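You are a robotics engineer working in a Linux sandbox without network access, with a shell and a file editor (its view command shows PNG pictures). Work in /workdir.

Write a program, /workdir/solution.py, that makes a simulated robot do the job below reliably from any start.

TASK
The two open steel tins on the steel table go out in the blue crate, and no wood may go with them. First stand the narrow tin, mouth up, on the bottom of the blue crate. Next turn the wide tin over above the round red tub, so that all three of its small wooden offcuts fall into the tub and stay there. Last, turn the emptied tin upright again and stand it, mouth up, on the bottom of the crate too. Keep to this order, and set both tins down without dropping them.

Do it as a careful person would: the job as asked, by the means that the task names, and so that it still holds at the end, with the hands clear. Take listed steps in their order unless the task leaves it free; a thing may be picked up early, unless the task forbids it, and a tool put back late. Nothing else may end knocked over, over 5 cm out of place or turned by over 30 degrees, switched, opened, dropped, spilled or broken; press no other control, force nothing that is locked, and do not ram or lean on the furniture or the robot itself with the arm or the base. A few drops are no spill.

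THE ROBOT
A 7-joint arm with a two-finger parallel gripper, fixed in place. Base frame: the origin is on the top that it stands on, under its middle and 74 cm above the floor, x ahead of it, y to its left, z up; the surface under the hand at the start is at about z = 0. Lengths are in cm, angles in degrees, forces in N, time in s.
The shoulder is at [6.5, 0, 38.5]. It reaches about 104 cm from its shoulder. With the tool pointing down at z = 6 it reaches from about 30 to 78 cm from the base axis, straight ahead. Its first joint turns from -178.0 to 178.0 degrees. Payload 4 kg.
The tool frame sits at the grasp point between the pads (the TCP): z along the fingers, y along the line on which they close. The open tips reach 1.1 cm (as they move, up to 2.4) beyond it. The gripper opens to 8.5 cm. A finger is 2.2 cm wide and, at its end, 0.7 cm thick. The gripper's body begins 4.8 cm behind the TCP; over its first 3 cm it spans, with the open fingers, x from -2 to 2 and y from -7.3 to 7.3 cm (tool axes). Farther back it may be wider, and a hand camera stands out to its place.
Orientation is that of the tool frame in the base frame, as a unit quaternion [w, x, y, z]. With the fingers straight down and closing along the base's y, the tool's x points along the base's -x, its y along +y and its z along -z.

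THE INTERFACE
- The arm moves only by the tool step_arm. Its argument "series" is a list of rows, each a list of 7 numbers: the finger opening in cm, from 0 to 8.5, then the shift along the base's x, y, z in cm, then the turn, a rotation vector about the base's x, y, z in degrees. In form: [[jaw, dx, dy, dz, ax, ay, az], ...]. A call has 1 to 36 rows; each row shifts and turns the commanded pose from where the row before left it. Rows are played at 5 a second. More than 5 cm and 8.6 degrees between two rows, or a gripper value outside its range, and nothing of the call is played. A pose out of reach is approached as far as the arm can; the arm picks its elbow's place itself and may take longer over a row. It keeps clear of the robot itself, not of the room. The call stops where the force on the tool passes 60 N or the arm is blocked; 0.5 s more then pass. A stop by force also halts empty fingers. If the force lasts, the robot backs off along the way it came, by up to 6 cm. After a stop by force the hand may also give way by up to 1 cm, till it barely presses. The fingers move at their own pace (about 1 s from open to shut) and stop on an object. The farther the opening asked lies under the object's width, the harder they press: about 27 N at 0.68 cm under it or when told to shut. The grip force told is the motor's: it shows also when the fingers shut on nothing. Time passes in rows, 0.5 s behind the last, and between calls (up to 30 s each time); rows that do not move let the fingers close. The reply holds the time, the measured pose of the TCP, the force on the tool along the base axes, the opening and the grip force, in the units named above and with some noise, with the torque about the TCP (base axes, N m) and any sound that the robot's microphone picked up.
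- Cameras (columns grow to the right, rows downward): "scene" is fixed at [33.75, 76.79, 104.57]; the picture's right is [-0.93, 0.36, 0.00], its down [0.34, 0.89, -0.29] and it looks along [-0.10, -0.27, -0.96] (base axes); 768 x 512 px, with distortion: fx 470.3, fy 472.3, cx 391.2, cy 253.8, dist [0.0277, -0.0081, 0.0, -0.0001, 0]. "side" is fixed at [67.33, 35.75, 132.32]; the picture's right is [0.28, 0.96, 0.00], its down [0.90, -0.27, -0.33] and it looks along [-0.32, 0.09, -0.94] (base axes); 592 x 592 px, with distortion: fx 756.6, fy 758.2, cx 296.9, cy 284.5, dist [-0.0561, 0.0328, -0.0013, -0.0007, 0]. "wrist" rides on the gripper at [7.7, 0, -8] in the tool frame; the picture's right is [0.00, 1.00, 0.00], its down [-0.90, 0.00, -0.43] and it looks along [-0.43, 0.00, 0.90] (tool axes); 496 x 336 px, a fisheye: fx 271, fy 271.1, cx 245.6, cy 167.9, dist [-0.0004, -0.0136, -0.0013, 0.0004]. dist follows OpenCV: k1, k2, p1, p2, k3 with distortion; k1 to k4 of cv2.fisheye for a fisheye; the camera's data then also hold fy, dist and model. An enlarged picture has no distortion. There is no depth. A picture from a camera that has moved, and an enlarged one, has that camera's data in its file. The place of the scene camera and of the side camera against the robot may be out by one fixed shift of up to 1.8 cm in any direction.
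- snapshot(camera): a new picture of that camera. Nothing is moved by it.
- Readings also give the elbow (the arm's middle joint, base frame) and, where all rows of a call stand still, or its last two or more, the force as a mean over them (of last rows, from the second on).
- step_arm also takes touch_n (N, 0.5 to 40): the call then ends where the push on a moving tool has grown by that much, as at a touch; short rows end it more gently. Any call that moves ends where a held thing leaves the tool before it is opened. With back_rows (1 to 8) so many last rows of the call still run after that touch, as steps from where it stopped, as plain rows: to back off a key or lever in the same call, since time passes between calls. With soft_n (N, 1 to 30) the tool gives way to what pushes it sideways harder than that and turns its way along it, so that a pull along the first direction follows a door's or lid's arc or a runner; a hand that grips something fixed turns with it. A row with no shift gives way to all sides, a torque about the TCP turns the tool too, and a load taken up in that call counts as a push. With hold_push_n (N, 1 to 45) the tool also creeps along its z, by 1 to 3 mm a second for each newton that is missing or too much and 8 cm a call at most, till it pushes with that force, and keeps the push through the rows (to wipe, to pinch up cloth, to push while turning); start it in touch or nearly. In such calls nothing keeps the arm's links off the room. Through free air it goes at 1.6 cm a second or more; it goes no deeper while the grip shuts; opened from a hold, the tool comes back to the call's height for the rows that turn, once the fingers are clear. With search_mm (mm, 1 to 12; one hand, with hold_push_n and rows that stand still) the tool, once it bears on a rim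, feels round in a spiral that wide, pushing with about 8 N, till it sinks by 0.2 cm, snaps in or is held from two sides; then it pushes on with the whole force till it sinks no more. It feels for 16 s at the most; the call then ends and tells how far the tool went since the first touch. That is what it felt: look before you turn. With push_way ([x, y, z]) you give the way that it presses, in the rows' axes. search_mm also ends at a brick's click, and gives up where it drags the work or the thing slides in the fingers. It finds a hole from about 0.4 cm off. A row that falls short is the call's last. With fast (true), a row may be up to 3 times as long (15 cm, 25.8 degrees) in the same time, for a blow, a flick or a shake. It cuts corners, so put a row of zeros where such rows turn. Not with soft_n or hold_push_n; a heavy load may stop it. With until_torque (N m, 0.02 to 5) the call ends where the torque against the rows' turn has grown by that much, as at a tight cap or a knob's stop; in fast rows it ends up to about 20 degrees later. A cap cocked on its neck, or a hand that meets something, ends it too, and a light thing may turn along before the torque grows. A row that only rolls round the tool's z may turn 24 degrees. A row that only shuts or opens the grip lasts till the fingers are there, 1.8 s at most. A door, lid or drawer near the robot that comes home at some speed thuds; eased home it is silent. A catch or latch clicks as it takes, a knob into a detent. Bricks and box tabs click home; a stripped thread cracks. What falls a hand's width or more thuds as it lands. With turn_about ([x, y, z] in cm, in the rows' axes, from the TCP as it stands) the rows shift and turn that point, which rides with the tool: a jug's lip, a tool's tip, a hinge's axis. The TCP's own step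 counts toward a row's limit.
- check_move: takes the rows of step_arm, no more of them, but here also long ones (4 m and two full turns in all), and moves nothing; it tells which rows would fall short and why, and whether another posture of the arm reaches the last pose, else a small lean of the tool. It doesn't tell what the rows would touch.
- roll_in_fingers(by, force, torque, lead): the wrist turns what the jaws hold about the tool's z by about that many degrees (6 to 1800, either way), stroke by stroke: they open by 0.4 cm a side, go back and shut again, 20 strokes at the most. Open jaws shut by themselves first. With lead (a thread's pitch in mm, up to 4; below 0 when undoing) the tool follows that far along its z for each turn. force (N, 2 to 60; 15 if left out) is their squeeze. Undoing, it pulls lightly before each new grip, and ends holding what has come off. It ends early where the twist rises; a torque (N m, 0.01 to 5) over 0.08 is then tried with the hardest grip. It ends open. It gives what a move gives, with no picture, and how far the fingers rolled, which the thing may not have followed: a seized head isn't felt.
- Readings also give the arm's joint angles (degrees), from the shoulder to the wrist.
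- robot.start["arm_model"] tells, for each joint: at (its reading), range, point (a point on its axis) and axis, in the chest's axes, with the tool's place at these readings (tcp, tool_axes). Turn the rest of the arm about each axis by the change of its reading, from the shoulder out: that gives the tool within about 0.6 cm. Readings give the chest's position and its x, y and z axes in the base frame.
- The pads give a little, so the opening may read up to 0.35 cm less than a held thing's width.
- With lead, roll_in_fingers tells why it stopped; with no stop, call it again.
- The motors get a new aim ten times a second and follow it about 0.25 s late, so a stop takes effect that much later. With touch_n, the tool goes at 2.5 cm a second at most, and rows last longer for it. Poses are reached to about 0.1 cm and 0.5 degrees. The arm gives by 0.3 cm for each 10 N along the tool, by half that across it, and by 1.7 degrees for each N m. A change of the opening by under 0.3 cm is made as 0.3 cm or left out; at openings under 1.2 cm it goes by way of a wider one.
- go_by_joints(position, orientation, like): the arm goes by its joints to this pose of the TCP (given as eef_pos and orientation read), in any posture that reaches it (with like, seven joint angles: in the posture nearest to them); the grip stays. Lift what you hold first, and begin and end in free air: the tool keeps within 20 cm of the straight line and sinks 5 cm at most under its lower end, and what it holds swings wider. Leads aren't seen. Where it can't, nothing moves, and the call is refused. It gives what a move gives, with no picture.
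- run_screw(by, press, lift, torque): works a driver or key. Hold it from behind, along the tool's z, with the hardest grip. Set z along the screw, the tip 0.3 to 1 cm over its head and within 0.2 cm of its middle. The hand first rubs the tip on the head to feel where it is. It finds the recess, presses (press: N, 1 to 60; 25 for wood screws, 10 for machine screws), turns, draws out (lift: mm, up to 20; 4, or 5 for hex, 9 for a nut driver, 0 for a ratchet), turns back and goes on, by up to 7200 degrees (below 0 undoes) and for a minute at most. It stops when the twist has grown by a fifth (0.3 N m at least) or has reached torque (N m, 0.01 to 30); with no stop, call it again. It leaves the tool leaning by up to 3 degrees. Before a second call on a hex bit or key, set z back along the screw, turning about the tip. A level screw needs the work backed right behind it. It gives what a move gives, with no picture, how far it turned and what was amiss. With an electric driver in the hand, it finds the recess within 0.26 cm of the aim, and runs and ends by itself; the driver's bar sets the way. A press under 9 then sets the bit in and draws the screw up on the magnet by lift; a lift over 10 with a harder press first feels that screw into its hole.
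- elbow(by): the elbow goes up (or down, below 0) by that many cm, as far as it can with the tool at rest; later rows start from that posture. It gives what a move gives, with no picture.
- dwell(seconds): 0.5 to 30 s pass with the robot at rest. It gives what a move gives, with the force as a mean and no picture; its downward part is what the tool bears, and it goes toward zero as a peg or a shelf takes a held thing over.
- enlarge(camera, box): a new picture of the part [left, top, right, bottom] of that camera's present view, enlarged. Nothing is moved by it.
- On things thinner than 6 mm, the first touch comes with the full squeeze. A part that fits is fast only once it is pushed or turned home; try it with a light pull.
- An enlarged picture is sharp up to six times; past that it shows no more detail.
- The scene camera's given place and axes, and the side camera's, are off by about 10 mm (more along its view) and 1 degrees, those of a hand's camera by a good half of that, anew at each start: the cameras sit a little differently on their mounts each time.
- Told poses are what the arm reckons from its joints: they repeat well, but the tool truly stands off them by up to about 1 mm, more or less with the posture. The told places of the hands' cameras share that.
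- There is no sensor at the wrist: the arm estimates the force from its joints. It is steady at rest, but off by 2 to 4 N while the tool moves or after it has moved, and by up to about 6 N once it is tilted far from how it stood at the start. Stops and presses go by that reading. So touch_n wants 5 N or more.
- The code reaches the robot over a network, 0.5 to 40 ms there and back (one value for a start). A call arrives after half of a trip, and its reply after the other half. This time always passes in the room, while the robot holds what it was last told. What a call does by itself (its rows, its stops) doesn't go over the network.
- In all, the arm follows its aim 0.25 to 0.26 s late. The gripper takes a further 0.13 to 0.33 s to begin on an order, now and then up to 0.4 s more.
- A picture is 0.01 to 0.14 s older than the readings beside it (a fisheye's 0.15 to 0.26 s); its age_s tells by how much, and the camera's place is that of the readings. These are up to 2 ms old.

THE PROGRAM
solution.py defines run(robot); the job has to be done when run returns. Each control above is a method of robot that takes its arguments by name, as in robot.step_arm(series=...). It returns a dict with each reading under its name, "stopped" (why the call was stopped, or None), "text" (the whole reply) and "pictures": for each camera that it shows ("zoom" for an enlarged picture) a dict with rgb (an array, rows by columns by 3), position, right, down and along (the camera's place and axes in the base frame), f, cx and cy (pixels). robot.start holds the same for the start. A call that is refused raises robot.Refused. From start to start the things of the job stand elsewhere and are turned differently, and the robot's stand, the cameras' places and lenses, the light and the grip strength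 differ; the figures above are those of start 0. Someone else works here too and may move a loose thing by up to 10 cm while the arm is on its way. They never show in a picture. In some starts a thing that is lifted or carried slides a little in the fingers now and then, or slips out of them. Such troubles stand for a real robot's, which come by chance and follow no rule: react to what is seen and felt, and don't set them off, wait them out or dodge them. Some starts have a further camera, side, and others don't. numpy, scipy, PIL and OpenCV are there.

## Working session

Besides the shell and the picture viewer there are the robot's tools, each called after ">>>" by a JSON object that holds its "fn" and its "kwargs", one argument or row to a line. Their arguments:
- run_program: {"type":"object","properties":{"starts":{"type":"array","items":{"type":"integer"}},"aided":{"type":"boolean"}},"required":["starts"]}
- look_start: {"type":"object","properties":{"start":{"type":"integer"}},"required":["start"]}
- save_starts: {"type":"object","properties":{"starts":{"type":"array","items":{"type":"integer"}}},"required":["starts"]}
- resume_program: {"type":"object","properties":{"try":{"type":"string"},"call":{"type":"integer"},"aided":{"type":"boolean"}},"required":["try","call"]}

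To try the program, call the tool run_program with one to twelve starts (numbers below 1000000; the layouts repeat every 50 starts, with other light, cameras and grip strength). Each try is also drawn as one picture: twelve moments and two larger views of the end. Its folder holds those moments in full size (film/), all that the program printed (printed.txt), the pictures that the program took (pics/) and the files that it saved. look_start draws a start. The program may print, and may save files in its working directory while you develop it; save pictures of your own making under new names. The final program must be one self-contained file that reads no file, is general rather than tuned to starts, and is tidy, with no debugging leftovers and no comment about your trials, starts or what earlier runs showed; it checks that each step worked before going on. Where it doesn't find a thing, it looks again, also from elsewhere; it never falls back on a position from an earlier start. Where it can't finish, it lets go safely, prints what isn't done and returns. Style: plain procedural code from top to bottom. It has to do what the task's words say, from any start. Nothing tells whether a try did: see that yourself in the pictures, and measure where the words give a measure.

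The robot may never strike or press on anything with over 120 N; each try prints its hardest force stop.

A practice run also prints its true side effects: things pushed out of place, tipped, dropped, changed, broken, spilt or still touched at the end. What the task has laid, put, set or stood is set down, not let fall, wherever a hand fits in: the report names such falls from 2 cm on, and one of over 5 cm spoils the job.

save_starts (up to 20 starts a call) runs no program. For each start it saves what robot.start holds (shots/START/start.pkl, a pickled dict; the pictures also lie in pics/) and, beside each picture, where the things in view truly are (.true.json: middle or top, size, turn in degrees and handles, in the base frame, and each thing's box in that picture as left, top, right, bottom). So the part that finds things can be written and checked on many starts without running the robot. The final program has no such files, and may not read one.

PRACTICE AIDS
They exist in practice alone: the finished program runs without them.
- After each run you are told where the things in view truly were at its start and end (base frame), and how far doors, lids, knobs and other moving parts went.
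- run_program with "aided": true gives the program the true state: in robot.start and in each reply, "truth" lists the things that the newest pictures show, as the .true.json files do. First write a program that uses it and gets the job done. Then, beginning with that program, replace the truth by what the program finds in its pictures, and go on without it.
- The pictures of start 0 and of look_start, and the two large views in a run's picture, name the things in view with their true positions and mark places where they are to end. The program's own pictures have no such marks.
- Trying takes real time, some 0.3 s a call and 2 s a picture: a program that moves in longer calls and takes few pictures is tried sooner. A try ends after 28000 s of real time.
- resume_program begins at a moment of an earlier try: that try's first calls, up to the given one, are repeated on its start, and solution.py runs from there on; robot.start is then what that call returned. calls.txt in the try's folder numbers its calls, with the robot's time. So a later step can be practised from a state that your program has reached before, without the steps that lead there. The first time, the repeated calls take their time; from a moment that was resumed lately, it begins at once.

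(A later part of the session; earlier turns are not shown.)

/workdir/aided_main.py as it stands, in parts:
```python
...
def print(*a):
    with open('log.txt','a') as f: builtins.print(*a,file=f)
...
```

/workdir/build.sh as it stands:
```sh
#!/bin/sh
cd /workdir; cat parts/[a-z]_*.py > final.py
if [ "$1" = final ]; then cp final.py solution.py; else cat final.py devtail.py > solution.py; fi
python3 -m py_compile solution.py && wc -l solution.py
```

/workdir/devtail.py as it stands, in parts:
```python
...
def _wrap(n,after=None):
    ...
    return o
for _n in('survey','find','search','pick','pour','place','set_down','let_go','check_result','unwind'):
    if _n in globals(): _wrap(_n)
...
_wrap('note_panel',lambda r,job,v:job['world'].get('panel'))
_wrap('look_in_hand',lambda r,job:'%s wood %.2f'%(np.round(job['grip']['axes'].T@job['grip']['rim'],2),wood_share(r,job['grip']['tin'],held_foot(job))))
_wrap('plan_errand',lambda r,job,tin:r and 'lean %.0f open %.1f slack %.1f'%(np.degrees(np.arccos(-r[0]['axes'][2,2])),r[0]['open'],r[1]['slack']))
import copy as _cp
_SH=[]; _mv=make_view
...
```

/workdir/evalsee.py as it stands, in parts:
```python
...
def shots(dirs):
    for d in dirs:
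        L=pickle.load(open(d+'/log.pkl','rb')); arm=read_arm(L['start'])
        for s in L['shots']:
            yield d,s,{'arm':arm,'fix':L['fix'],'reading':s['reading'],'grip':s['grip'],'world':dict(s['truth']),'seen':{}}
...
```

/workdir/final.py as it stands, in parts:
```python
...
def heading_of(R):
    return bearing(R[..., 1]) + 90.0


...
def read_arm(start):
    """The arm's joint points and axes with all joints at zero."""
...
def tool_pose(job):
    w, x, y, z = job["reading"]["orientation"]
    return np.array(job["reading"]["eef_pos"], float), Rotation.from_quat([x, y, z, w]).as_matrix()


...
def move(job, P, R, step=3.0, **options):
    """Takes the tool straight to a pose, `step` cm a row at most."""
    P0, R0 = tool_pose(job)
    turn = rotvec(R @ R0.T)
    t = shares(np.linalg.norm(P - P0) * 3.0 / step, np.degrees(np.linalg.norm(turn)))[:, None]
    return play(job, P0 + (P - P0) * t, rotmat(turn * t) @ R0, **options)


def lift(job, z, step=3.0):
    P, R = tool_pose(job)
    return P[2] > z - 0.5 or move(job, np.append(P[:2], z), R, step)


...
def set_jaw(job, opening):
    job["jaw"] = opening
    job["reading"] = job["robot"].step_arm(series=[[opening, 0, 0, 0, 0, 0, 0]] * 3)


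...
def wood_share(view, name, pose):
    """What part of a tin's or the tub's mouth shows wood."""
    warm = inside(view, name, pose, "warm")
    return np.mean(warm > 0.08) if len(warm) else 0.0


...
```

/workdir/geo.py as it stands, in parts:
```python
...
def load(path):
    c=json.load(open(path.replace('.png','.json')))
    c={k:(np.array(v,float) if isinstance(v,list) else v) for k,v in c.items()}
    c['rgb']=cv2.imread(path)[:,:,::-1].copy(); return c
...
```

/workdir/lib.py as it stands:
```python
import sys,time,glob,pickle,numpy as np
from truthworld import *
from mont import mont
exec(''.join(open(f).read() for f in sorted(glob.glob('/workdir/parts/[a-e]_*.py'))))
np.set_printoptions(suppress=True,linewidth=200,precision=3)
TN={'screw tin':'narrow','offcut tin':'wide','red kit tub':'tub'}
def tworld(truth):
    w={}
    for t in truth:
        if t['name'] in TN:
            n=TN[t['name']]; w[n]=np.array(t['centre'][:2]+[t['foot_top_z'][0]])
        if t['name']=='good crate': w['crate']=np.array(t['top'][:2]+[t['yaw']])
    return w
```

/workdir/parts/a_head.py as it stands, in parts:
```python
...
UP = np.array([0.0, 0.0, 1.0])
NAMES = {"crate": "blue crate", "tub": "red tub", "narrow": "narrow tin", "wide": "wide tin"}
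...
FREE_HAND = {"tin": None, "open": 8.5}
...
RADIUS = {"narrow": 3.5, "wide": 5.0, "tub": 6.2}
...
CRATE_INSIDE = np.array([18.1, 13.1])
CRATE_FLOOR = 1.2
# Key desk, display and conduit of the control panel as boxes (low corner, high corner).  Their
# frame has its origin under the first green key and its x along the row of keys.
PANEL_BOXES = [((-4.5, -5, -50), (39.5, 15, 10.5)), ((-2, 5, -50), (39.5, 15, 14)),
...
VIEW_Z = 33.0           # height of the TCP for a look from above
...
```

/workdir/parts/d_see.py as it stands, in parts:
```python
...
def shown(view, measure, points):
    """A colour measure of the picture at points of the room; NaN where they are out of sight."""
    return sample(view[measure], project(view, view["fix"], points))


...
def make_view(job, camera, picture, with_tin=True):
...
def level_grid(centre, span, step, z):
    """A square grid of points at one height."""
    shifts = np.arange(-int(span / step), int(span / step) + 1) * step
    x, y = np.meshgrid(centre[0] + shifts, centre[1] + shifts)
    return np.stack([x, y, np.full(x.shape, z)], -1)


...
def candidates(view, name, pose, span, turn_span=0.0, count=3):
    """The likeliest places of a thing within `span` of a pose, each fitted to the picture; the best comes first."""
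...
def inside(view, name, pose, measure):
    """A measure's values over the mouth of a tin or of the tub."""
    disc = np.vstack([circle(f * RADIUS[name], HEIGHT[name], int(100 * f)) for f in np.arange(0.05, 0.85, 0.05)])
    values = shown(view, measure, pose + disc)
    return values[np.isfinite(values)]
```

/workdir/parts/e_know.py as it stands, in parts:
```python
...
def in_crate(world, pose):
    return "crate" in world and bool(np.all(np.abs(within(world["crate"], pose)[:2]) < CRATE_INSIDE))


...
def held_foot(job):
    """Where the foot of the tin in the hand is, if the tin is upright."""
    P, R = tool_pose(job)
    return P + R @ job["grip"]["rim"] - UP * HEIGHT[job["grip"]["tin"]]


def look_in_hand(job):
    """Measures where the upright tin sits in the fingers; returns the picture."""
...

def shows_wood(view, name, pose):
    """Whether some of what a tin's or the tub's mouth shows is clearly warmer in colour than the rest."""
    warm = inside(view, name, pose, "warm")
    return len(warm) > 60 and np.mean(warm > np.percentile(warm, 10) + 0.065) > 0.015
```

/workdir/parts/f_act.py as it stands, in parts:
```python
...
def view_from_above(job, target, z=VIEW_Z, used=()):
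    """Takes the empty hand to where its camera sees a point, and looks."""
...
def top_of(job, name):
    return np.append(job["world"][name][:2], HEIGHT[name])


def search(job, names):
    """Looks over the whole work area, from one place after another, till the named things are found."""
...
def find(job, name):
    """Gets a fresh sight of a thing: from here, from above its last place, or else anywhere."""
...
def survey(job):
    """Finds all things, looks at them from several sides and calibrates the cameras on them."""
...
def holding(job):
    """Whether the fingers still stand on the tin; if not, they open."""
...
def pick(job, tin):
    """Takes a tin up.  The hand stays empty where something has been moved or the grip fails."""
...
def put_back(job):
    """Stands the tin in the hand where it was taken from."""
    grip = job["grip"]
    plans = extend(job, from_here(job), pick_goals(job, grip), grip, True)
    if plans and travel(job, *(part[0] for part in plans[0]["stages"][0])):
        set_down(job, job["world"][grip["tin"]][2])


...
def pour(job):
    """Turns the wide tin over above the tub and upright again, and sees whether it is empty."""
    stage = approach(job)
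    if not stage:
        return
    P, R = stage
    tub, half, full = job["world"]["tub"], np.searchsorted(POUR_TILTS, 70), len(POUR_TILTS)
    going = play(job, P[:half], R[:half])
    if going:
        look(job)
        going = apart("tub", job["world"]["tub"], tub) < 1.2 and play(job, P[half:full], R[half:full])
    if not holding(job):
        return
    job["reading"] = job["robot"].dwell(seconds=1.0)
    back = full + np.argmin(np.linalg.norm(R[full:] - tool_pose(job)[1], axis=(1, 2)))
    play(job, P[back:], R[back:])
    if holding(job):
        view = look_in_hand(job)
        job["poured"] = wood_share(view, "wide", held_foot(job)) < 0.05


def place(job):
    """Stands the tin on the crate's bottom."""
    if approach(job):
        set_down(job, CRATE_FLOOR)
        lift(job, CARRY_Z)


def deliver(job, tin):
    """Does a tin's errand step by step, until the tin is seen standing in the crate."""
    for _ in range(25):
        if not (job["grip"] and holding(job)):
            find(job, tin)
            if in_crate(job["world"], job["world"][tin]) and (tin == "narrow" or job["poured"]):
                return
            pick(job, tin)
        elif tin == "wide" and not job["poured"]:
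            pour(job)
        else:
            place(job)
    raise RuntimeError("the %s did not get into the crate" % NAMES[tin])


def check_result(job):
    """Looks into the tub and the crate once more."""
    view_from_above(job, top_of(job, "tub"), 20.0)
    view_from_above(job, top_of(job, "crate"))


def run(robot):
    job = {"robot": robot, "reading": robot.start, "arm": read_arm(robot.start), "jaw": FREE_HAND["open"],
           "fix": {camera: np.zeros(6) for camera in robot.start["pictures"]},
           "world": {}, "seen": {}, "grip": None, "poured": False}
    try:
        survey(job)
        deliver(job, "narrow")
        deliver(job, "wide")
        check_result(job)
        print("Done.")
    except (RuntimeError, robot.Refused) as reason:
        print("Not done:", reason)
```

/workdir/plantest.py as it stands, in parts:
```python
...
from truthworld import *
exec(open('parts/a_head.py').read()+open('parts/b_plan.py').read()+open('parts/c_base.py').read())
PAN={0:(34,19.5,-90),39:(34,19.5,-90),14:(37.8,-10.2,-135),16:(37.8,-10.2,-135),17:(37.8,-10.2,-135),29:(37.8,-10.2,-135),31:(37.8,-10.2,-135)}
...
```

View /tmp/w.png

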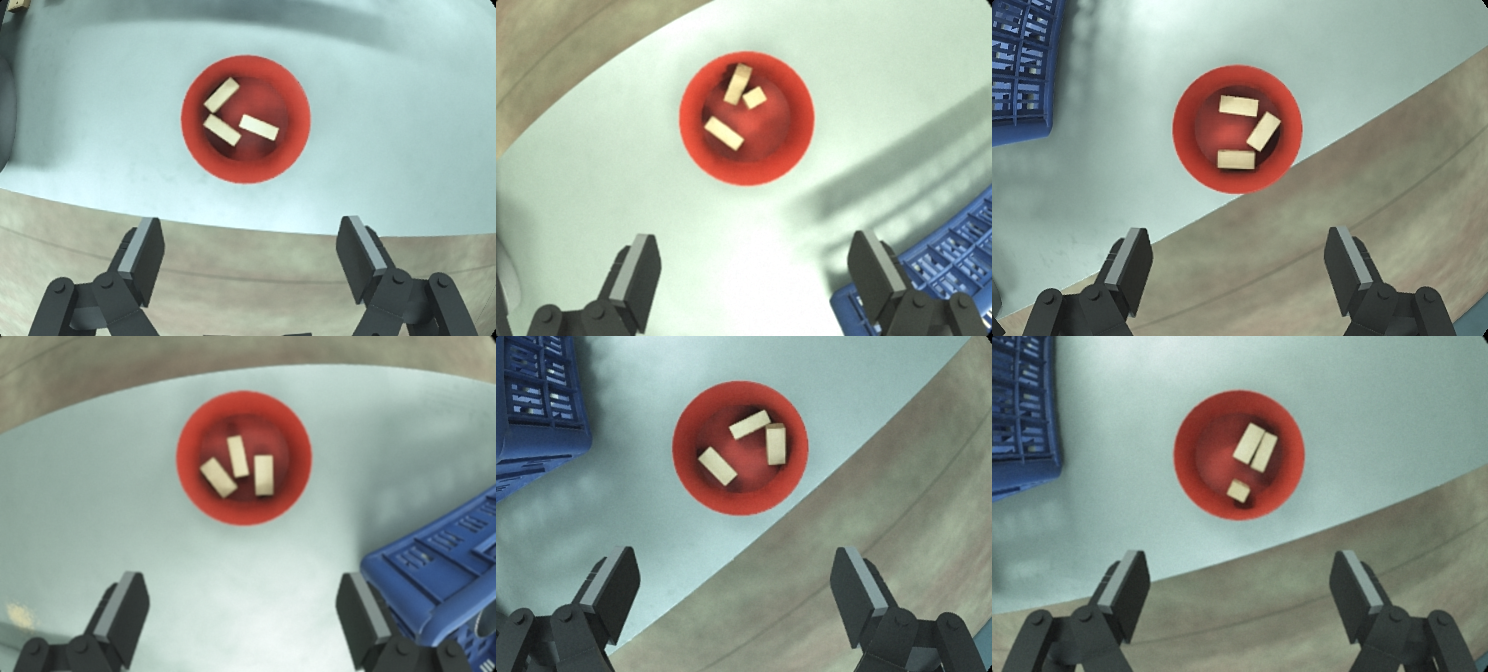

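```bash
cd /workdir && python3 - <<'E'
import json,glob
f=sorted(glob.glob('shots/0/pics/*.true.json')+glob.glob('shots/0/*.true.json'))
for t in json.load(open(f[0])) if isinstance(json.load(open(f[0])),list) else json.load(open(f[0])).values():
    print(str(t)[:260])
E
cat > tubt.py <<'E'
from evalsee import *
import glob
for d in sorted(glob.glob('runs/014_*')):
    for _,s,job in shots([d]):
        job['world']=s['world']
        if s['poured'] and s['camera']=='wrist' and not s['grip'] and np.linalg.norm(s['world']['tub']-s['picture']['position'])<40:
            v=make_view(job,s['camera'],s['picture'])
            S=candidates(v,'tub',s['world']['tub'],3)
            if not S or S[0]['seen']<.8: continue
            pose=S[0]['pose']
            grid=level_grid(pose,5.2,0.1,2.0)
            pale=(shown(v,'red',grid)<0.12)&(np.linalg.norm((grid-pose)[...,:2],axis=-1)<5.2)
            print(d,cv2.connectedComponentsWithStats(np.uint8(pale))[2][1:,4]*.01)
E
OMP_NUM_THREADS=1 python3 tubt.py
```

```text
0.0
[{'name': 'screw tin', 'centre': [49.9, 43.4, 4.5], 'size': [7.0, 6.8, 9.0], 'yaw': 12.0, 'tilt': 0, 'foot_top_z': [0.0, 9.0], 'box': [246, 240, 288, 282]}, {'name': 'good crate', 'top': [34.8, 75.0, 1.2], 'size': [36.2, 26.2], 'yaw': -116.0}, {'name': 'offcut
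runs/014_start10 [14.4   6.79]
runs/014_start67 [6.59 9.92]
runs/014_start68 [8.33 8.66 7.83]
runs/014_start69 [6.98 8.71 8.6 ]
runs/014_start70 [16.37  8.51]
runs/014_start71 [ 4.11 15.57]
```

```bash
cd /workdir && python3 - <<'E'
p='parts/e_know.py'; s=open(p).read()
i=s.index('def shows_wood')
s=s[:i]+'''def wood_in_tin(view, foot):
    """Whether some of what the wide tin's mouth shows is clearly warmer in colour than its steel."""
    warm = inside(view, "wide", foot, "warm")
    return len(warm) < 60 or np.mean(warm > np.percentile(warm, 10) + 0.07) > 0.015


def offcuts_in_tub(view, pose):
    """How many offcuts the pale patches in the tub make up."""
    step, radius = 0.1, RADIUS["tub"] - 1.0
    grid = level_grid(pose, radius, step, 2.0)
    pale = (shown(view, "red", grid) < 0.12) & (np.linalg.norm((grid - pose)[..., :2], axis=-1) < radius)
    areas = cv2.connectedComponentsWithStats(np.uint8(pale))[2][1:, cv2.CC_STAT_AREA] * step ** 2
    return int(np.ceil(areas[areas > 1.5] / OFFCUT_AREA).sum())
'''
open(p,'w').write(s)
p='parts/a_head.py'; s=open(p).read()
s=s.replace("CRATE_FLOOR = 1.2\n","CRATE_FLOOR = 1.2\nOFFCUT_AREA = 9.0       # the most that one offcut covers, seen from above\n")
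open(p,'w').write(s)
p='parts/f_act.py'; s=open(p).read()
s=s.replace('''        view = look_in_hand(job)
        job["poured"] = wood_share(view, "wide", held_foot(job)) < 0.05
''','''        view = look_in_hand(job)
        job["poured"] = not wood_in_tin(view, held_foot(job))
''')
i=s.index('def deliver')
s=s[:i]+'''def deliver(job, tin):
    """Does a tin's errand step by step, until the tin is seen standing in the crate."""
    job["stood"].discard(tin)
    for _ in range(25):
        if not (job["grip"] and holding(job)):
            find(job, tin)
            if in_crate(job["world"], job["world"][tin]) and (tin == "narrow" or job["poured"]):
                job["stood"].add(tin)
                return
            pick(job, tin)
        elif tin == "wide" and not job["poured"]:
            pour(job)
        else:
            place(job)
    raise RuntimeError("too many attempts with the %s have failed" % NAMES[tin])


def count_offcuts(job):
    """Counts the offcuts in the tub, from a second side too if some are hidden."""
    for _ in range(2):
        if job["offcuts"] < 3:
            find(job, "tub")
            view_from_above(job, top_of(job, "tub"), 20.0, [heading_of(tool_pose(job)[1])] if job["offcuts"] else [])
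            if "tub" in job["seen"]:
                job["offcuts"] = max(job["offcuts"], offcuts_in_tub(job["seen"]["tub"]["view"], job["world"]["tub"]))


def let_go(job):
    """Stands a tin that is still in the hand back where it was, or else on what lies under it, and clears the hand."""
    if job["grip"] and holding(job):
        put_back(job)
    if job["grip"]:
        P, R = tool_pose(job)
        move(job, P - UP * held_foot(job)[2], R, step=0.4, touch_n=8)
        set_jaw(job, job["grip"]["open"])
        job["grip"] = None
    lift(job, VIEW_Z)


def report(job):
    """Prints what is not done."""
    undone = ["the %s does not stand in the crate" % NAMES[tin] for tin in ("narrow", "wide") if tin not in job["stood"]]
    if not job["poured"]:
        undone.append("the wide tin is not emptied")
    elif job["offcuts"] < 3:
        undone.append("only %d of the 3 offcuts were seen in the tub" % job["offcuts"])
    print("Not done: " + "; ".join(undone) + "." if undone else "Done.")


def run(robot):
    job = {"robot": robot, "reading": robot.start, "arm": read_arm(robot.start), "jaw": FREE_HAND["open"],
           "fix": {camera: np.zeros(6) for camera in robot.start["pictures"]},
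           "world": {}, "seen": {}, "grip": None, "stood": set(), "poured": False, "offcuts": 0}
    try:
        survey(job)
        deliver(job, "narrow")
        deliver(job, "wide")
        count_offcuts(job)
        view_from_above(job, top_of(job, "crate"))
        for tin in ("narrow", "wide"):      # a last check, which mends what has been undone meanwhile
            deliver(job, tin)
    except (RuntimeError, robot.Refused) as reason:
        print("Giving up:", reason)
        let_go(job)
    report(job)
'''
open(p,'w').write(s)
p='devtail.py'; s=open(p).read()
s=s.replace("'%s wood %.2f'%(np.round(job['grip']['axes'].T@job['grip']['rim'],2),wood_share(r,job['grip']['tin'],held_foot(job)))","'%s wood %s'%(np.round(job['grip']['axes'].T@job['grip']['rim'],2),job['grip']['tin']=='wide' and wood_in_tin(r,held_foot(job)))")
s=s.replace("'check_result'","'count_offcuts'")
s=s.replace("import copy as _cp","_wrap('offcuts_in_tub',lambda r,*a:r)\nimport copy as _cp")
open(p,'w').write(s)
E
./build.sh
```

```text
1176 solution.py
```

>>> {"fn": "run_program", "kwargs": {
  "starts": [117,1218,20319,322,45623,524,725,99926,827,128,5029,730]
}}

```text
start 117: the program ran to its end; ended at 184 s after 144 calls; force stops 0; side effects: none; picture: runs/015_start117/film.png
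truly, at the start (base frame, cm): screw tin middle [64.5, -9.9, 4.5], turned -114.0 degrees; good crate top [83.4, 24.1, 1.2], turned -135.0 degrees; offcut tin middle [45.0, 15.1, 3.8], turned -162.0 degrees; red kit tub middle [41.6, 38.7, 2.5], turned 133.0 degrees; beech offcut middle [44.9, 17.2, 1.1], turned -162.0 degrees; beech offcut middle [45.0, 15.1, 1.1], turned -162.0 degrees; beech offcut middle [45.2, 12.9, 1.1], turned -162.0 degrees; main switch middle [42.8, -18.7, 10.0], turned to 90.0 degrees (shut 0.0, open 90.0); lane A step key middle [37.8, -10.2, 9.5], slid to -0.0 (shut 0.0, open 0.5); lane B step key middle [32.9, -15.2, 9.5], slid to -0.0 (shut 0.0, open 0.5); lane C step key middle [27.9, -20.1, 9.5], slid to -0.0 (shut 0.0, open 0.5); mode switch middle [32.0, -28.5, 9.9], turned to 0.0 degrees (shut 0.0, open 60.0); lane D step key middle [23.0, -25.1, 9.5], slid to -0.0 (shut 0.0, open 0.5)
truly, at the end (base frame, cm): screw tin middle [82.5, 16.3, 5.7], turned -65.0 degrees; good crate top [83.4, 24.1, 1.2], turned -135.0 degrees; offcut tin middle [87.1, 33.3, 5.0], turned -67.0 degrees; red kit tub middle [41.6, 38.8, 2.5], turned 133.0 degrees; beech offcut middle [40.3, 41.2, 1.1], turned -142.0 degrees; beech offcut middle [40.9, 36.5, 1.1], turned 83.0 degrees; beech offcut middle [44.1, 38.9, 1.3], turned 0.0 degrees; blue crate middle [83.4, 24.1, 8.5], turned -135.0 degrees
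truly, parts that move: main switch turns from 0 (shut) to 90 (open) degrees: 90 at the start, 90 to 90 on the way, 90 at the end; lane A step key slides from 0 (shut) to 5 (open) mm: -0 at the start, -0 to -0 on the way, -0 at the end; lane B step key slides from 0 (shut) to 5 (open) mm: -0 at the start, -0 to -0 on the way, -0 at the end; lane C step key slides from 0 (shut) to 5 (open) mm: -0 at the start, -0 to -0 on the way, -0 at the end; mode switch turns from 0 (shut) to 60 (open) degrees: 0 at the start, 0 to 0 on the way, 0 at the end; lane D step key slides from 0 (shut) to 5 (open) mm: -0 at the start, -0 to -0 on the way, -0 at the end; beam lift slides from 0 (shut) to 61 (open) mm: -0 at the start, -0 to -0 on the way, -0 at the end; walking beam slides from 0 (shut) to 67 (open) mm: 0 at the start, 0 to 0 on the way, 0 at the end
Done.

start 1218: the program ran to its end; ended at 173 s after 144 calls; force stops 0; side effects: none; picture: runs/015_start1218/film.png
truly, at the start (base frame, cm): screw tin middle [78.9, 37.8, 4.5], turned -6.0 degrees; good crate top [46.5, 31.8, 1.2], turned 56.0 degrees; offcut tin middle [78.4, 20.5, 3.8], turned 127.0 degrees; red kit tub middle [69.0, -4.3, 2.5], turned 54.0 degrees; beech offcut middle [80.4, 21.4, 1.1], turned 127.0 degrees; beech offcut middle [78.4, 20.5, 1.1], turned 127.0 degrees; beech offcut middle [76.4, 19.6, 1.1], turned 127.0 degrees; blue crate middle [46.5, 31.8, 8.5], turned 56.0 degrees
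truly, at the end (base frame, cm): screw tin middle [47.5, 44.6, 5.7], turned 45.0 degrees; good crate top [46.5, 31.8, 1.2], turned 56.0 degrees; offcut tin middle [48.4, 31.9, 5.0], turned 139.0 degrees; red kit tub middle [68.5, -5.0, 2.5], turned 54.0 degrees; beech offcut middle [69.0, -6.6, 1.1], turned -16.0 degrees; beech offcut middle [66.9, -8.0, 1.3], turned -27.0 degrees; beech offcut middle [68.7, -2.5, 1.1], turned 119.0 degrees; blue crate middle [46.5, 31.8, 8.5], turned 56.0 degrees
truly, parts that move: lane A step key slides from 0 (shut) to 5 (open) mm: -0 at the start, -0 to -0 on the way, -0 at the end; main switch turns from 0 (shut) to 90 (open) degrees: 90 at the start, 90 to 90 on the way, 90 at the end; lane B step key slides from 0 (shut) to 5 (open) mm: -0 at the start, -0 to -0 on the way, -0 at the end; lane C step key slides from 0 (shut) to 5 (open) mm: -0 at the start, -0 to -0 on the way, -0 at the end; mode switch turns from 0 (shut) to 60 (open) degrees: 0 at the start, 0 to 0 on the way, 0 at the end; lane D step key slides from 0 (shut) to 5 (open) mm: -0 at the start, -0 to -0 on the way, -0 at the end
Done.

start 20319: the program ran to its end; ended at 177 s after 146 calls; force stops 0; side effects: none; picture: runs/015_start20319/film.png
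truly, at the start (base frame, cm): screw tin middle [67.8, 38.6, 4.5], turned 87.0 degrees; good crate top [42.0, 26.1, 1.2], turned -75.0 degrees; offcut tin middle [71.7, 28.2, 3.8], turned 84.0 degrees; red kit tub middle [74.1, -1.9, 2.5], turned 96.0 degrees; beech offcut middle [73.7, 27.5, 1.1], turned 84.0 degrees; beech offcut middle [71.7, 28.2, 1.1], turned 84.0 degrees; beech offcut middle [69.7, 28.9, 1.1], turned 84.0 degrees; blue crate middle [42.0, 26.1, 8.5], turned -75.0 degrees
truly, at the end (base frame, cm): screw tin middle [42.6, 34.8, 5.7], turned 87.0 degrees; good crate top [42.0, 26.1, 1.2], turned -75.0 degrees; offcut tin middle [39.8, 17.8, 5.0], turned -25.0 degrees; red kit tub middle [73.8, -2.5, 2.5], turned 97.0 degrees; beech offcut middle [70.9, -4.3, 2.4], turned 59.0 degrees; beech offcut middle [73.1, -1.0, 1.1], turned -160.0 degrees; beech offcut middle [74.7, -4.9, 1.1], turned -167.0 degrees; blue crate middle [42.0, 26.1, 8.5], turned -75.0 degrees; short beech rail middle [16.1, 31.8, 0.9], turned 88.0 degrees
truly, parts that move: lane A step key slides from 0 (shut) to 5 (open) mm: -0 at the start, -0 to -0 on the way, -0 at the end; main switch turns from 0 (shut) to 90 (open) degrees: 90 at the start, 90 to 90 on the way, 90 at the end; lane B step key slides from 0 (shut) to 5 (open) mm: -0 at the start, -0 to -0 on the way, -0 at the end; lane C step key slides from 0 (shut) to 5 (open) mm: -0 at the start, -0 to -0 on the way, -0 at the end
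Done.

start 322: the program ran to its end; ended at 179 s after 144 calls; force stops 0; side effects: none; picture: runs/015_start322/film.png
truly, at the start (base frame, cm): screw tin middle [85.3, 51.6, 4.5], turned 48.0 degrees; good crate top [50.1, 31.3, 1.2], turned -102.0 degrees; offcut tin middle [76.3, 21.2, 3.8], turned 73.0 degrees; red kit tub middle [55.4, -2.9, 2.5], turned -46.0 degrees; beech offcut middle [78.2, 20.1, 1.1], turned 73.0 degrees; beech offcut middle [76.3, 21.2, 1.1], turned 73.0 degrees; beech offcut middle [74.4, 22.3, 1.1], turned 73.0 degrees; blue crate middle [50.1, 31.3, 8.5], turned -102.0 degrees
truly, at the end (base frame, cm): screw tin middle [48.1, 42.8, 5.7], turned 119.0 degrees; good crate top [50.1, 31.3, 1.2], turned -102.0 degrees; offcut tin middle [54.9, 33.2, 5.0], turned 83.0 degrees; red kit tub middle [55.5, -3.3, 2.5], turned -45.0 degrees; beech offcut middle [58.3, -4.7, 1.3], turned 64.0 degrees; beech offcut middle [53.2, -3.8, 1.1], turned -138.0 degrees; beech offcut middle [55.0, -0.1, 1.3], turned -161.0 degrees; blue crate middle [50.1, 31.3, 8.5], turned -102.0 degrees
truly, parts that move: lane A step key slides from 0 (shut) to 5 (open) mm: -0 at the start, -0 to -0 on the way, -0 at the end; lane B step key slides from 0 (shut) to 5 (open) mm: -0 at the start, -0 to -0 on the way, -0 at the end; main switch turns from 0 (shut) to 90 (open) degrees: 90 at the start, 90 to 90 on the way, 90 at the end; lane C step key slides from 0 (shut) to 5 (open) mm: -0 at the start, -0 to -0 on the way, -0 at the end; mode switch turns from 0 (shut) to 60 (open) degrees: 0 at the start, 0 to 0 on the way, 0 at the end; lane D step key slides from 0 (shut) to 5 (open) mm: -0 at the start, -0 to -0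 on the way, -0 at the end; reset key slides from 0 (shut) to 5 (open) mm: -0 at the start, -0 to -0 on the way, -0 at the end
Done.

start 45623: the program ran to its end; ended at 178 s after 145 calls; force stops 0; side effects: none; picture: runs/015_start45623/film.png
truly, at the start (base frame, cm): screw tin middle [83.5, 40.0, 4.5], turned -154.0 degrees; good crate top [44.0, 42.0, 1.2], turned 0.0 degrees; offcut tin middle [85.3, 19.5, 3.8], turned -80.0 degrees; red kit tub middle [63.2, 12.9, 2.5], turned -64.0 degrees; beech offcut middle [83.1, 19.6, 1.1], turned -80.0 degrees; beech offcut middle [85.3, 19.5, 1.1], turned -80.0 degrees; beech offcut middle [87.5, 19.4, 1.1], turned -80.0 degrees; blue crate middle [44.0, 42.0, 8.5], turned 0.0 degrees
truly, at the end (base frame, cm): screw tin middle [33.0, 44.5, 5.7], turned -12.0 degrees; good crate top [44.0, 42.0, 1.2], turned 0.0 degrees; offcut tin middle [48.2, 47.1, 5.0], turned -45.0 degrees; red kit tub middle [63.2, 12.6, 2.5], turned -65.0 degrees; beech offcut middle [61.5, 10.2, 1.1], turned -34.0 degrees; beech offcut middle [65.6, 11.6, 1.1], turned 74.0 degrees; beech offcut middle [61.0, 14.1, 1.1], turned -26.0 degrees; blue crate middle [44.0, 42.0, 8.5], turned 0.0 degrees; short beech rail middle [16.1, 31.8, 0.9], turned 88.0 degrees
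truly, parts that move: lane A step key slides from 0 (shut) to 5 (open) mm: -0 at the start, -0 to -0 on the way, -0 at the end; main switch turns from 0 (shut) to 90 (open) degrees: 90 at the start, 90 to 90 on the way, 90 at the end; lane B step key slides from 0 (shut) to 5 (open) mm: -0 at the start, -0 to -0 on the way, -0 at the end; lane C step key slides from 0 (shut) to 5 (open) mm: -0 at the start, -0 to -0 on the way, -0 at the end; mode switch turns from 0 (shut) to 60 (open) degrees: 0 at the start, 0 to 0 on the way, 0 at the end; lane D step key slides from 0 (shut) to 5 (open) mm: -0 at the start, -0 to -0 on the way, -0 at the end; reset key slides from 0 (shut) to 5 (open) mm: -0 at the start, -0 to -0 on the way, -0 at the end; walking beam slides from 0 (shut) to 67 (open) mm: 0 at the start, 0 to 0 on the way, 0 at the end
Done.

start 524: the program ran to its end; ended at 180 s after 144 calls; force stops 0; side effects: none; picture: runs/015_start524/film.png
truly, at the start (base frame, cm): screw tin middle [55.1, 52.6, 4.5], turned 33.0 degrees; good crate top [14.0, 42.0, 1.2], turned 0.0 degrees; offcut tin middle [59.2, 21.2, 3.8], turned -5.0 degrees; red kit tub middle [45.9, -2.9, 2.5], turned 105.0 degrees; beech offcut middle [58.5, 19.1, 1.1], turned -4.0 degrees; beech offcut middle [59.2, 21.2, 1.1], turned -4.0 degrees; beech offcut middle [59.9, 23.3, 1.1], turned -4.0 degrees; blue crate middle [14.0, 42.0, 8.5], turned 0.0 degrees
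truly, at the end (base frame, cm): screw tin middle [22.3, 45.3, 5.7], turned 81.0 degrees; good crate top [14.0, 42.0, 1.2], turned 0.0 degrees; offcut tin middle [7.0, 46.3, 5.0], turned 80.0 degrees; red kit tub middle [45.8, -3.1, 2.5], turned 104.0 degrees; beech offcut middle [47.3, -5.2, 1.3], turned -156.0 degrees; beech offcut middle [42.5, -2.6, 2.4], turned -152.0 degrees; beech offcut middle [46.7, -0.8, 1.1], turned 100.0 degrees; blue crate middle [14.0, 42.0, 8.5], turned 0.0 degrees
truly, parts that move: lane A step key slides from 0 (shut) to 5 (open) mm: -0 at the start, -0 to -0 on the way, -0 at the end; lane B step key slides from 0 (shut) to 5 (open) mm: -0 at the start, -0 to -0 on the way, -0 at the end; main switch turns from 0 (shut) to 90 (open) degrees: 90 at the start, 90 to 90 on the way, 90 at the end; lane C step key slides from 0 (shut) to 5 (open) mm: -0 at the start, -0 to -0 on the way, -0 at the end; mode switch turns from 0 (shut) to 60 (open) degrees: 0 at the start, 0 to 0 on the way, 0 at the end; lane D step key slides from 0 (shut) to 5 (open) mm: -0 at the start, -0 to -0 on the way, -0 at the end; reset key slides from 0 (shut) to 5 (open) mm: -0 at the start, -0 to -0 on the way, -0 at the end; walking beam slides from 0 (shut) to 67 (open) mm: 0 at the start, 0 to 0 on the way, 0 at the end
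Done.

start 725: the program ran to its end; ended at 182 s after 145 calls; force stops 0; side effects: none; picture: runs/015_start725/film.png
truly, at the start (base frame, cm): screw tin middle [77.8, 33.3, 4.5], turned 169.0 degrees; good crate top [47.4, 31.3, 1.2], turned 90.0 degrees; offcut tin middle [83.7, 21.5, 3.8], turned -104.0 degrees; red kit tub middle [58.9, 2.6, 2.5], turned 98.0 degrees; beech offcut middle [81.8, 22.5, 1.1], turned -104.0 degrees; beech offcut middle [83.7, 21.5, 1.1], turned -104.0 degrees; beech offcut middle [85.6, 20.5, 1.1], turned -104.0 degrees; blue crate middle [47.4, 31.3, 8.5], turned 90.0 degrees; short beech rail middle [16.1, 31.8, 0.9], turned 88.0 degrees; short beech rail middle [7.9, 30.9, 0.9], turned 90.0 degrees; short beech rail middle [-0.3, 32.0, 0.9], turned 89.0 degrees
truly, at the end (base frame, cm): screw tin middle [42.7, 41.3, 5.7], turned -59.0 degrees; good crate top [47.4, 31.3, 1.2], turned 89.0 degrees; offcut tin middle [50.3, 32.8, 5.0], turned 6.0 degrees; red kit tub middle [58.1, 2.5, 2.5], turned 98.0 degrees; beech offcut middle [59.4, 4.3, 1.3], turned 144.0 degrees; beech offcut middle [54.4, 1.4, 2.4], turned 11.0 degrees; beech offcut middle [57.5, 1.3, 1.1], turned 34.0 degrees; blue crate middle [47.4, 31.3, 8.5], turned 89.0 degrees; short beech rail middle [16.1, 31.8, 0.9], turned 88.0 degrees
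truly, parts that move: lane A step key slides from 0 (shut) to 5 (open) mm: -0 at the start, -0 to -0 on the way, -0 at the end; lane B step key slides from 0 (shut) to 5 (open) mm: -0 at the start, -0 to -0 on the way, -0 at the end; main switch turns from 0 (shut) to 90 (open) degrees: 90 at the start, 90 to 90 on the way, 90 at the end; lane C step key slides from 0 (shut) to 5 (open) mm: -0 at the start, -0 to -0 on the way, -0 at the end; mode switch turns from 0 (shut) to 60 (open) degrees: 0 at the start, 0 to 0 on the way, 0 at the end; lane D step key slides from 0 (shut) to 5 (open) mm: -0 at the start, -0 to -0 on the way, -0 at the end; beam lift slides from 0 (shut) to 61 (open) mm: -0 at the start, -0 to -0 on the way, -0 at the end
Done.

start 99926: the program ran to its end; ended at 177 s after 146 calls; force stops 0; side effects: none; picture: runs/015_start99926/film.png
truly, at the start (base frame, cm): screw tin middle [84.5, 21.3, 4.5], turned -47.0 degrees; good crate top [46.1, 30.0, 1.2], turned 78.0 degrees; offcut tin middle [72.2, 26.4, 3.8], turned 84.0 degrees; red kit tub middle [80.1, 5.3, 2.5], turned 178.0 degrees; beech offcut middle [74.2, 25.7, 1.1], turned 84.0 degrees; beech offcut middle [72.2, 26.4, 1.1], turned 84.0 degrees; beech offcut middle [70.2, 27.1, 1.1], turned 84.0 degrees; blue crate middle [46.1, 30.0, 8.5], turned 78.0 degrees
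truly, at the end (base frame, cm): screw tin middle [43.9, 40.0, 5.7], turned 62.0 degrees; good crate top [46.1, 30.0, 1.2], turned 78.0 degrees; offcut tin middle [50.6, 30.0, 5.0], turned 83.0 degrees; red kit tub middle [79.8, 5.0, 2.5], turned 178.0 degrees; beech offcut middle [78.4, 4.0, 1.1], turned -171.0 degrees; beech offcut middle [79.5, 7.3, 1.1], turned -142.0 degrees; beech offcut middle [83.4, 6.2, 2.5], turned 9.0 degrees; blue crate middle [46.1, 30.0, 8.5], turned 78.0 degrees
truly, parts that move: lane A step key slides from 0 (shut) to 5 (open) mm: -0 at the start, -0 to -0 on the way, -0 at the end; lane B step key slides from 0 (shut) to 5 (open) mm: -0 at the start, -0 to -0 on the way, -0 at the end; main switch turns from 0 (shut) to 90 (open) degrees: 90 at the start, 90 to 90 on the way, 90 at the end; lane C step key slides from 0 (shut) to 5 (open) mm: -0 at the start, -0 to -0 on the way, -0 at the end; lane D step key slides from 0 (shut) to 5 (open) mm: -0 at the start, -0 to -0 on the way, -0 at the end; mode switch turns from 0 (shut) to 60 (open) degrees: 0 at the start, 0 to 0 on the way, 0 at the end
Done.

start 827: the program ran to its end; ended at 193 s after 146 calls; force stops 0; side effects: none; picture: runs/015_start827/film.png
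truly, at the start (base frame, cm): screw tin middle [73.8, 49.8, 4.5], turned -69.0 degrees; good crate top [40.9, 34.2, 1.2], turned 47.0 degrees; offcut tin middle [81.0, 23.7, 3.8], turned 147.0 degrees; red kit tub middle [34.9, 0.4, 2.5], turned 82.0 degrees; beech offcut middle [82.6, 25.2, 1.1], turned 147.0 degrees; beech offcut middle [81.0, 23.7, 1.1], turned 147.0 degrees; beech offcut middle [79.4, 22.2, 1.1], turned 147.0 degrees; blue crate middle [40.9, 34.2, 8.5], turned 47.0 degrees; short beech rail middle [11.1, 31.8, 0.9], turned 88.0 degrees; short beech rail middle [2.9, 30.9, 0.9], turned 90.0 degrees
truly, at the end (base frame, cm): screw tin middle [35.4, 23.3, 5.7], turned 171.0 degrees; good crate top [40.9, 34.2, 1.2], turned 47.0 degrees; offcut tin middle [45.9, 33.8, 5.0], turned 156.0 degrees; red kit tub middle [35.4, 0.2, 2.5], turned 83.0 degrees; beech offcut middle [37.0, -1.8, 1.3], turned -119.0 degrees; beech offcut middle [36.3, 0.7, 2.3], turned -169.0 degrees; beech offcut middle [37.4, 2.4, 1.3], turned 161.0 degrees; blue crate middle [40.9, 34.2, 8.5], turned 47.0 degrees; short beech rail middle [11.1, 31.8, 0.9], turned 88.0 degrees
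truly, parts that move: lane A step key slides from 0 (shut) to 5 (open) mm: -0 at the start, -0 to -0 on the way, -0 at the end; lane B step key slides from 0 (shut) to 5 (open) mm: -0 at the start, -0 to -0 on the way, -0 at the end; main switch turns from 0 (shut) to 90 (open) degrees: 90 at the start, 90 to 90 on the way, 90 at the end; lane C step key slides from 0 (shut) to 5 (open) mm: -0 at the start, -0 to -0 on the way, -0 at the end; mode switch turns from 0 (shut) to 60 (open) degrees: 0 at the start, 0 to 0 on the way, 0 at the end; lane D step key slides from 0 (shut) to 5 (open) mm: -0 at the start, -0 to -0 on the way, -0 at the end; reset key slides from 0 (shut) to 5 (open) mm: -0 at the start, -0 to -0 on the way, -0 at the end; side conveyor step key slides from 0 (shut) to 5 (open) mm: -0 at the start, -0 to -0 on the way, -0 at the end
Done.

start 128: the program ran to its end; ended at 194 s after 147 calls; force stops 0; side effects: none; picture: runs/015_start128/film.png
truly, at the start (base frame, cm): screw tin middle [69.2, 47.2, 4.5], turned -164.0 degrees; good crate top [24.7, 39.2, 1.2], turned 170.0 degrees; offcut tin middle [61.4, 14.8, 3.8], turned 160.0 degrees; red kit tub middle [39.4, 1.7, 2.5], turned 71.0 degrees; beech offcut middle [62.6, 16.6, 1.1], turned 160.0 degrees; beech offcut middle [61.4, 14.8, 1.1], turned 160.0 degrees; beech offcut middle [60.2, 13.0, 1.1], turned 160.0 degrees; blue crate middle [24.7, 39.2, 8.5], turned 170.0 degrees
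truly, at the end (base frame, cm): screw tin middle [12.7, 35.7, 5.7], turned 2.0 degrees; good crate top [24.7, 39.2, 1.2], turned 170.0 degrees; offcut tin middle [29.6, 43.4, 5.0], turned -82.0 degrees; red kit tub middle [39.2, 1.5, 2.5], turned 71.0 degrees; beech offcut middle [38.7, -1.4, 1.1], turned -35.0 degrees; beech offcut middle [40.7, 2.4, 1.1], turned -170.0 degrees; beech offcut middle [37.3, 2.5, 1.1], turned -115.0 degrees; blue crate middle [24.7, 39.2, 8.5], turned 170.0 degrees; short beech rail middle [-3.9, 31.8, 0.9], turned 88.0 degrees
truly, parts that move: lane A step key slides from 0 (shut) to 5 (open) mm: -0 at the start, -0 to -0 on the way, -0 at the end; lane B step key slides from 0 (shut) to 5 (open) mm: -0 at the start, -0 to -0 on the way, -0 at the end; main switch turns from 0 (shut) to 90 (open) degrees: 90 at the start, 90 to 90 on the way, 90 at the end; lane C step key slides from 0 (shut) to 5 (open) mm: -0 at the start, -0 to -0 on the way, -0 at the end; mode switch turns from 0 (shut) to 60 (open) degrees: 0 at the start, 0 to 0 on the way, 0 at the end; lane D step key slides from 0 (shut) to 5 (open) mm: -0 at the start, -0 to -0 on the way, -0 at the end; reset key slides from 0 (shut) to 5 (open) mm: -0 at the start, -0 to -0 on the way, -0 at the end; side conveyor step key slides from 0 (shut) to 5 (open) mm: -0 at the start, -0 to -0 on the way, -0 at the end
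Done.

start 5029: the program ran to its end; ended at 176 s after 144 calls; force stops 0; side effects: none; picture: runs/015_start5029/film.png
truly, at the start (base frame, cm): screw tin middle [52.1, -5.9, 4.5], turned -81.0 degrees; good crate top [80.0, 22.5, 1.2], turned -143.0 degrees; offcut tin middle [47.7, 13.2, 3.8], turned -63.0 degrees; red kit tub middle [52.8, 43.4, 2.5], turned -36.0 degrees; beech offcut middle [45.6, 12.7, 1.1], turned -63.0 degrees; beech offcut middle [47.7, 13.2, 1.1], turned -63.0 degrees; beech offcut middle [49.8, 13.7, 1.1], turned -63.0 degrees; lane A step key middle [37.8, -10.2, 9.5], slid to -0.0 (shut 0.0, open 0.5)
truly, at the end (base frame, cm): screw tin middle [77.9, 15.3, 5.7], turned 14.0 degrees; good crate top [80.0, 22.5, 1.2], turned -143.0 degrees; offcut tin middle [83.1, 31.7, 5.0], turned -136.0 degrees; red kit tub middle [52.7, 43.3, 2.5], turned -37.0 degrees; beech offcut middle [49.8, 43.3, 1.1], turned -90.0 degrees; beech offcut middle [52.2, 40.7, 2.4], turned -22.0 degrees; beech offcut middle [52.8, 45.7, 1.1], turned 111.0 degrees; blue crate middle [80.0, 22.5, 8.5], turned -143.0 degrees
truly, parts that move: lane A step key slides from 0 (shut) to 5 (open) mm: -0 at the start, -0 to -0 on the way, -0 at the end; lane B step key slides from 0 (shut) to 5 (open) mm: -0 at the start, -0 to -0 on the way, -0 at the end; main switch turns from 0 (shut) to 90 (open) degrees: 90 at the start, 90 to 90 on the way, 90 at the end; lane C step key slides from 0 (shut) to 5 (open) mm: -0 at the start, -0 to -0 on the way, -0 at the end; mode switch turns from 0 (shut) to 60 (open) degrees: 0 at the start, 0 to 0 on the way, 0 at the end; lane D step key slides from 0 (shut) to 5 (open) mm: -0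 at the start, -0 to -0 on the way, -0 at the end; reset key slides from 0 (shut) to 5 (open) mm: -0 at the start, -0 to -0 on the way, -0 at the end; side conveyor step key slides from 0 (shut) to 5 (open) mm: -0 at the start, -0 to -0 on the way, -0 at the end
Done.

start 730: the program ran to its end; ended at 187 s after 146 calls; force stops 0; side effects: none; picture: runs/015_start730/film.png
truly, at the start (base frame, cm): screw tin middle [88.7, 27.3, 4.5], turned -157.0 degrees; good crate top [44.0, 42.0, 1.2], turned 0.0 degrees; offcut tin middle [74.2, 24.5, 3.8], turned -158.0 degrees; red kit tub middle [76.9, -5.4, 2.5], turned 41.0 degrees; beech offcut middle [73.9, 26.6, 1.1], turned -158.0 degrees; beech offcut middle [74.2, 24.5, 1.1], turned -158.0 degrees; beech offcut middle [74.5, 22.4, 1.1], turned -158.0 degrees; blue crate middle [44.0, 42.0, 8.5], turned 0.0 degrees; short beech rail middle [16.1, 31.8, 0.9], turned 88.0 degrees
truly, at the end (base frame, cm): screw tin middle [53.8, 47.4, 5.7], turned -122.0 degrees; good crate top [44.0, 42.0, 1.2], turned 0.0 degrees; offcut tin middle [34.0, 46.2, 5.0], turned -84.0 degrees; red kit tub middle [76.7, -5.2, 2.5], turned 41.0 degrees; beech offcut middle [76.1, -8.1, 1.3], turned -175.0 degrees; beech offcut middle [79.1, -4.8, 1.1], turned 25.0 degrees; beech offcut middle [75.5, -4.8, 1.3], turned 42.0 degrees; blue crate middle [44.0, 42.0, 8.5], turned 0.0 degrees; short beech rail middle [16.1, 31.8, 0.9], turned 88.0 degrees
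truly, parts that move: lane A step key slides from 0 (shut) to 5 (open) mm: -0 at the start, -0 to -0 on the way, -0 at the end; main switch turns from 0 (shut) to 90 (open) degrees: 90 at the start, 90 to 90 on the way, 90 at the end; lane B step key slides from 0 (shut) to 5 (open) mm: -0 at the start, -0 to -0 on the way, -0 at the end; lane C step key slides from 0 (shut) to 5 (open) mm: -0 at the start, -0 to -0 on the way, -0 at the end; mode switch turns from 0 (shut) to 60 (open) degrees: 0 at the start, 0 to 0 on the way, 0 at the end; lane D step key slides from 0 (shut) to 5 (open) mm: -0 at the start, -0 to -0 on the way, -0 at the end; reset key slides from 0 (shut) to 5 (open) mm: -0 at the start, -0 to -0 on the way, -0 at the end; side conveyor step key slides from 0 (shut) to 5 (open) mm: -0 at the start, -0 to -0 on the way, -0 at the end
Done.
```

```bash
cd /workdir && cat > scan.py <<'E'
import sys,re,glob
for d in sorted(sum([glob.glob(a) for a in sys.argv[1:]],[])):
    L=open(d+'/log.txt').read().split('\n')
    ci=[i for i,l in enumerate(L) if 'calibrate' in l]
    side='side' in L[ci[-1]]
    mv=[float(re.search(r'moved (\S+)',l).group(1)) for l in L[ci[-1]:] if ' moved ' in l and 'look' in l]
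    mv0=[float(re.search(r'moved (\S+)',l).group(1)) for l in L[:ci[-1]] if ' moved ' in l and 'look' in l]
    hand=[re.search(r'\[(.*)\]',l).group(1).split() for l in L if 'look_in_hand' in l]
    steps=''.join({'pick':'K','pour':'R','place':'P','unwind':'U','search':'S'}.get(l.split()[0],'') for l in L if l.strip())
    plans=[re.sub(r'.*s lean','',l).replace(' open','/').replace(' slack','/').replace(' ','') for l in L if 'plan_errand' in l]
    print(d[9:],'side' if side else 'NOSIDE','cal',len(ci),'mv0 %.1f mv %.1f'%(max(mv0[1:]),max(mv)),steps,plans,'z',[float(h[2]) for h in hand],[l.split()[-1] for l in L if 'offcuts_in' in l],'STOPS',sum('STOP' in l for l in L))
E
python3 scan.py 'runs/015_*'; grep -L nothing runs/015_*/printed.txt | head -1 | xargs cat; ls runs/015_start117; tail -5 runs/015_start117/calls.txt | cut -c1-200
```

```text
start117 side cal 1 mv0 1.5 mv 0.4 SKPKRP ['25/8.5/3.0', '40/3.3/2.1'] z [2.46, 2.55, -0.4, -0.53, -0.59, -0.51] ['4'] STOPS 2
start1218 side cal 1 mv0 2.0 mv 1.0 SKPKRP ['25/2.4/3.0', '40/3.3/2.1'] z [0.93, 0.81, -0.07, -0.17, -0.14, -0.08] ['3'] STOPS 2
start128 side cal 1 mv0 4.2 mv 0.6 SKPKRP ['35/8.5/2.6', '40/3.3/2.1'] z [1.12, 0.87, -0.2, -0.33, -0.28, -0.35] ['3'] STOPS 1
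start20319 side cal 1 mv0 1.9 mv 0.6 SKPKRPU ['15/8.5/3.0', '40/3.3/2.1'] z [2.2, 2.2, -0.01, -0.07, -0.15, 0.06] ['3'] STOPS 2
start322 side cal 1 mv0 2.5 mv 0.9 SKPKRP ['52/8.5/1.8', '46/3.3/1.0'] z [0.51, 0.61, -0.28, -0.32, -0.4, -0.53] ['3'] STOPS 1
start45623 side cal 1 mv0 2.6 mv 0.7 SKPKRP ['35/8.5/2.9', '40/3.3/2.1'] z [0.44, 0.71, -0.23, -0.25, -0.26, -0.11] ['4'] STOPS 1
start5029 side cal 1 mv0 4.7 mv 1.3 SKPKRP ['15/8.5/2.8', '40/3.3/2.1'] z [2.29, 2.36, -0.21, -0.0, -0.06, 0.0] ['3'] STOPS 2
start524 side cal 1 mv0 3.5 mv 1.0 SKPKRP ['15/8.5/2.8', '40/3.3/2.1'] z [2.62, 2.77, -0.17, -0.15, -0.19, 0.04] ['3'] STOPS 2
start725 side cal 1 mv0 1.8 mv 0.8 SKPKRP ['25/8.5/2.6', '46/3.3/1.6'] z [2.21, 2.59, -0.48, -0.64, -0.52, -0.54] ['3'] STOPS 2
start730 side cal 1 mv0 3.2 mv 1.3 SUKPKRP ['35/8.5/2.8', '40/3.3/2.1'] z [2.21, 2.23, -0.26, -0.29, -0.54, -0.46] ['3'] STOPS 1
start827 side cal 1 mv0 4.8 mv 1.0 SKPKRP ['35/8.5/2.4', '34/3.3/2.1'] z [2.2, 2.15, -0.16, -0.04, -0.12, 0.02] ['3'] STOPS 2
start99926 side cal 1 mv0 1.7 mv 0.6 SUKPKRP ['25/8.5/3.0', '40/3.3/2.1'] z [2.62, 2.71, -0.05, -0.09, -0.11, -0.03] ['3'] STOPS 2
Done.
calls.txt
film
film.png
log.pkl
log.txt
pics
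printed.txt
solution.py
140 182.2 s snapshot
141 184.1 s dwell
142 184.1 s snapshot
143 184.2 s snapshot
144 184.2 s snapshot
```

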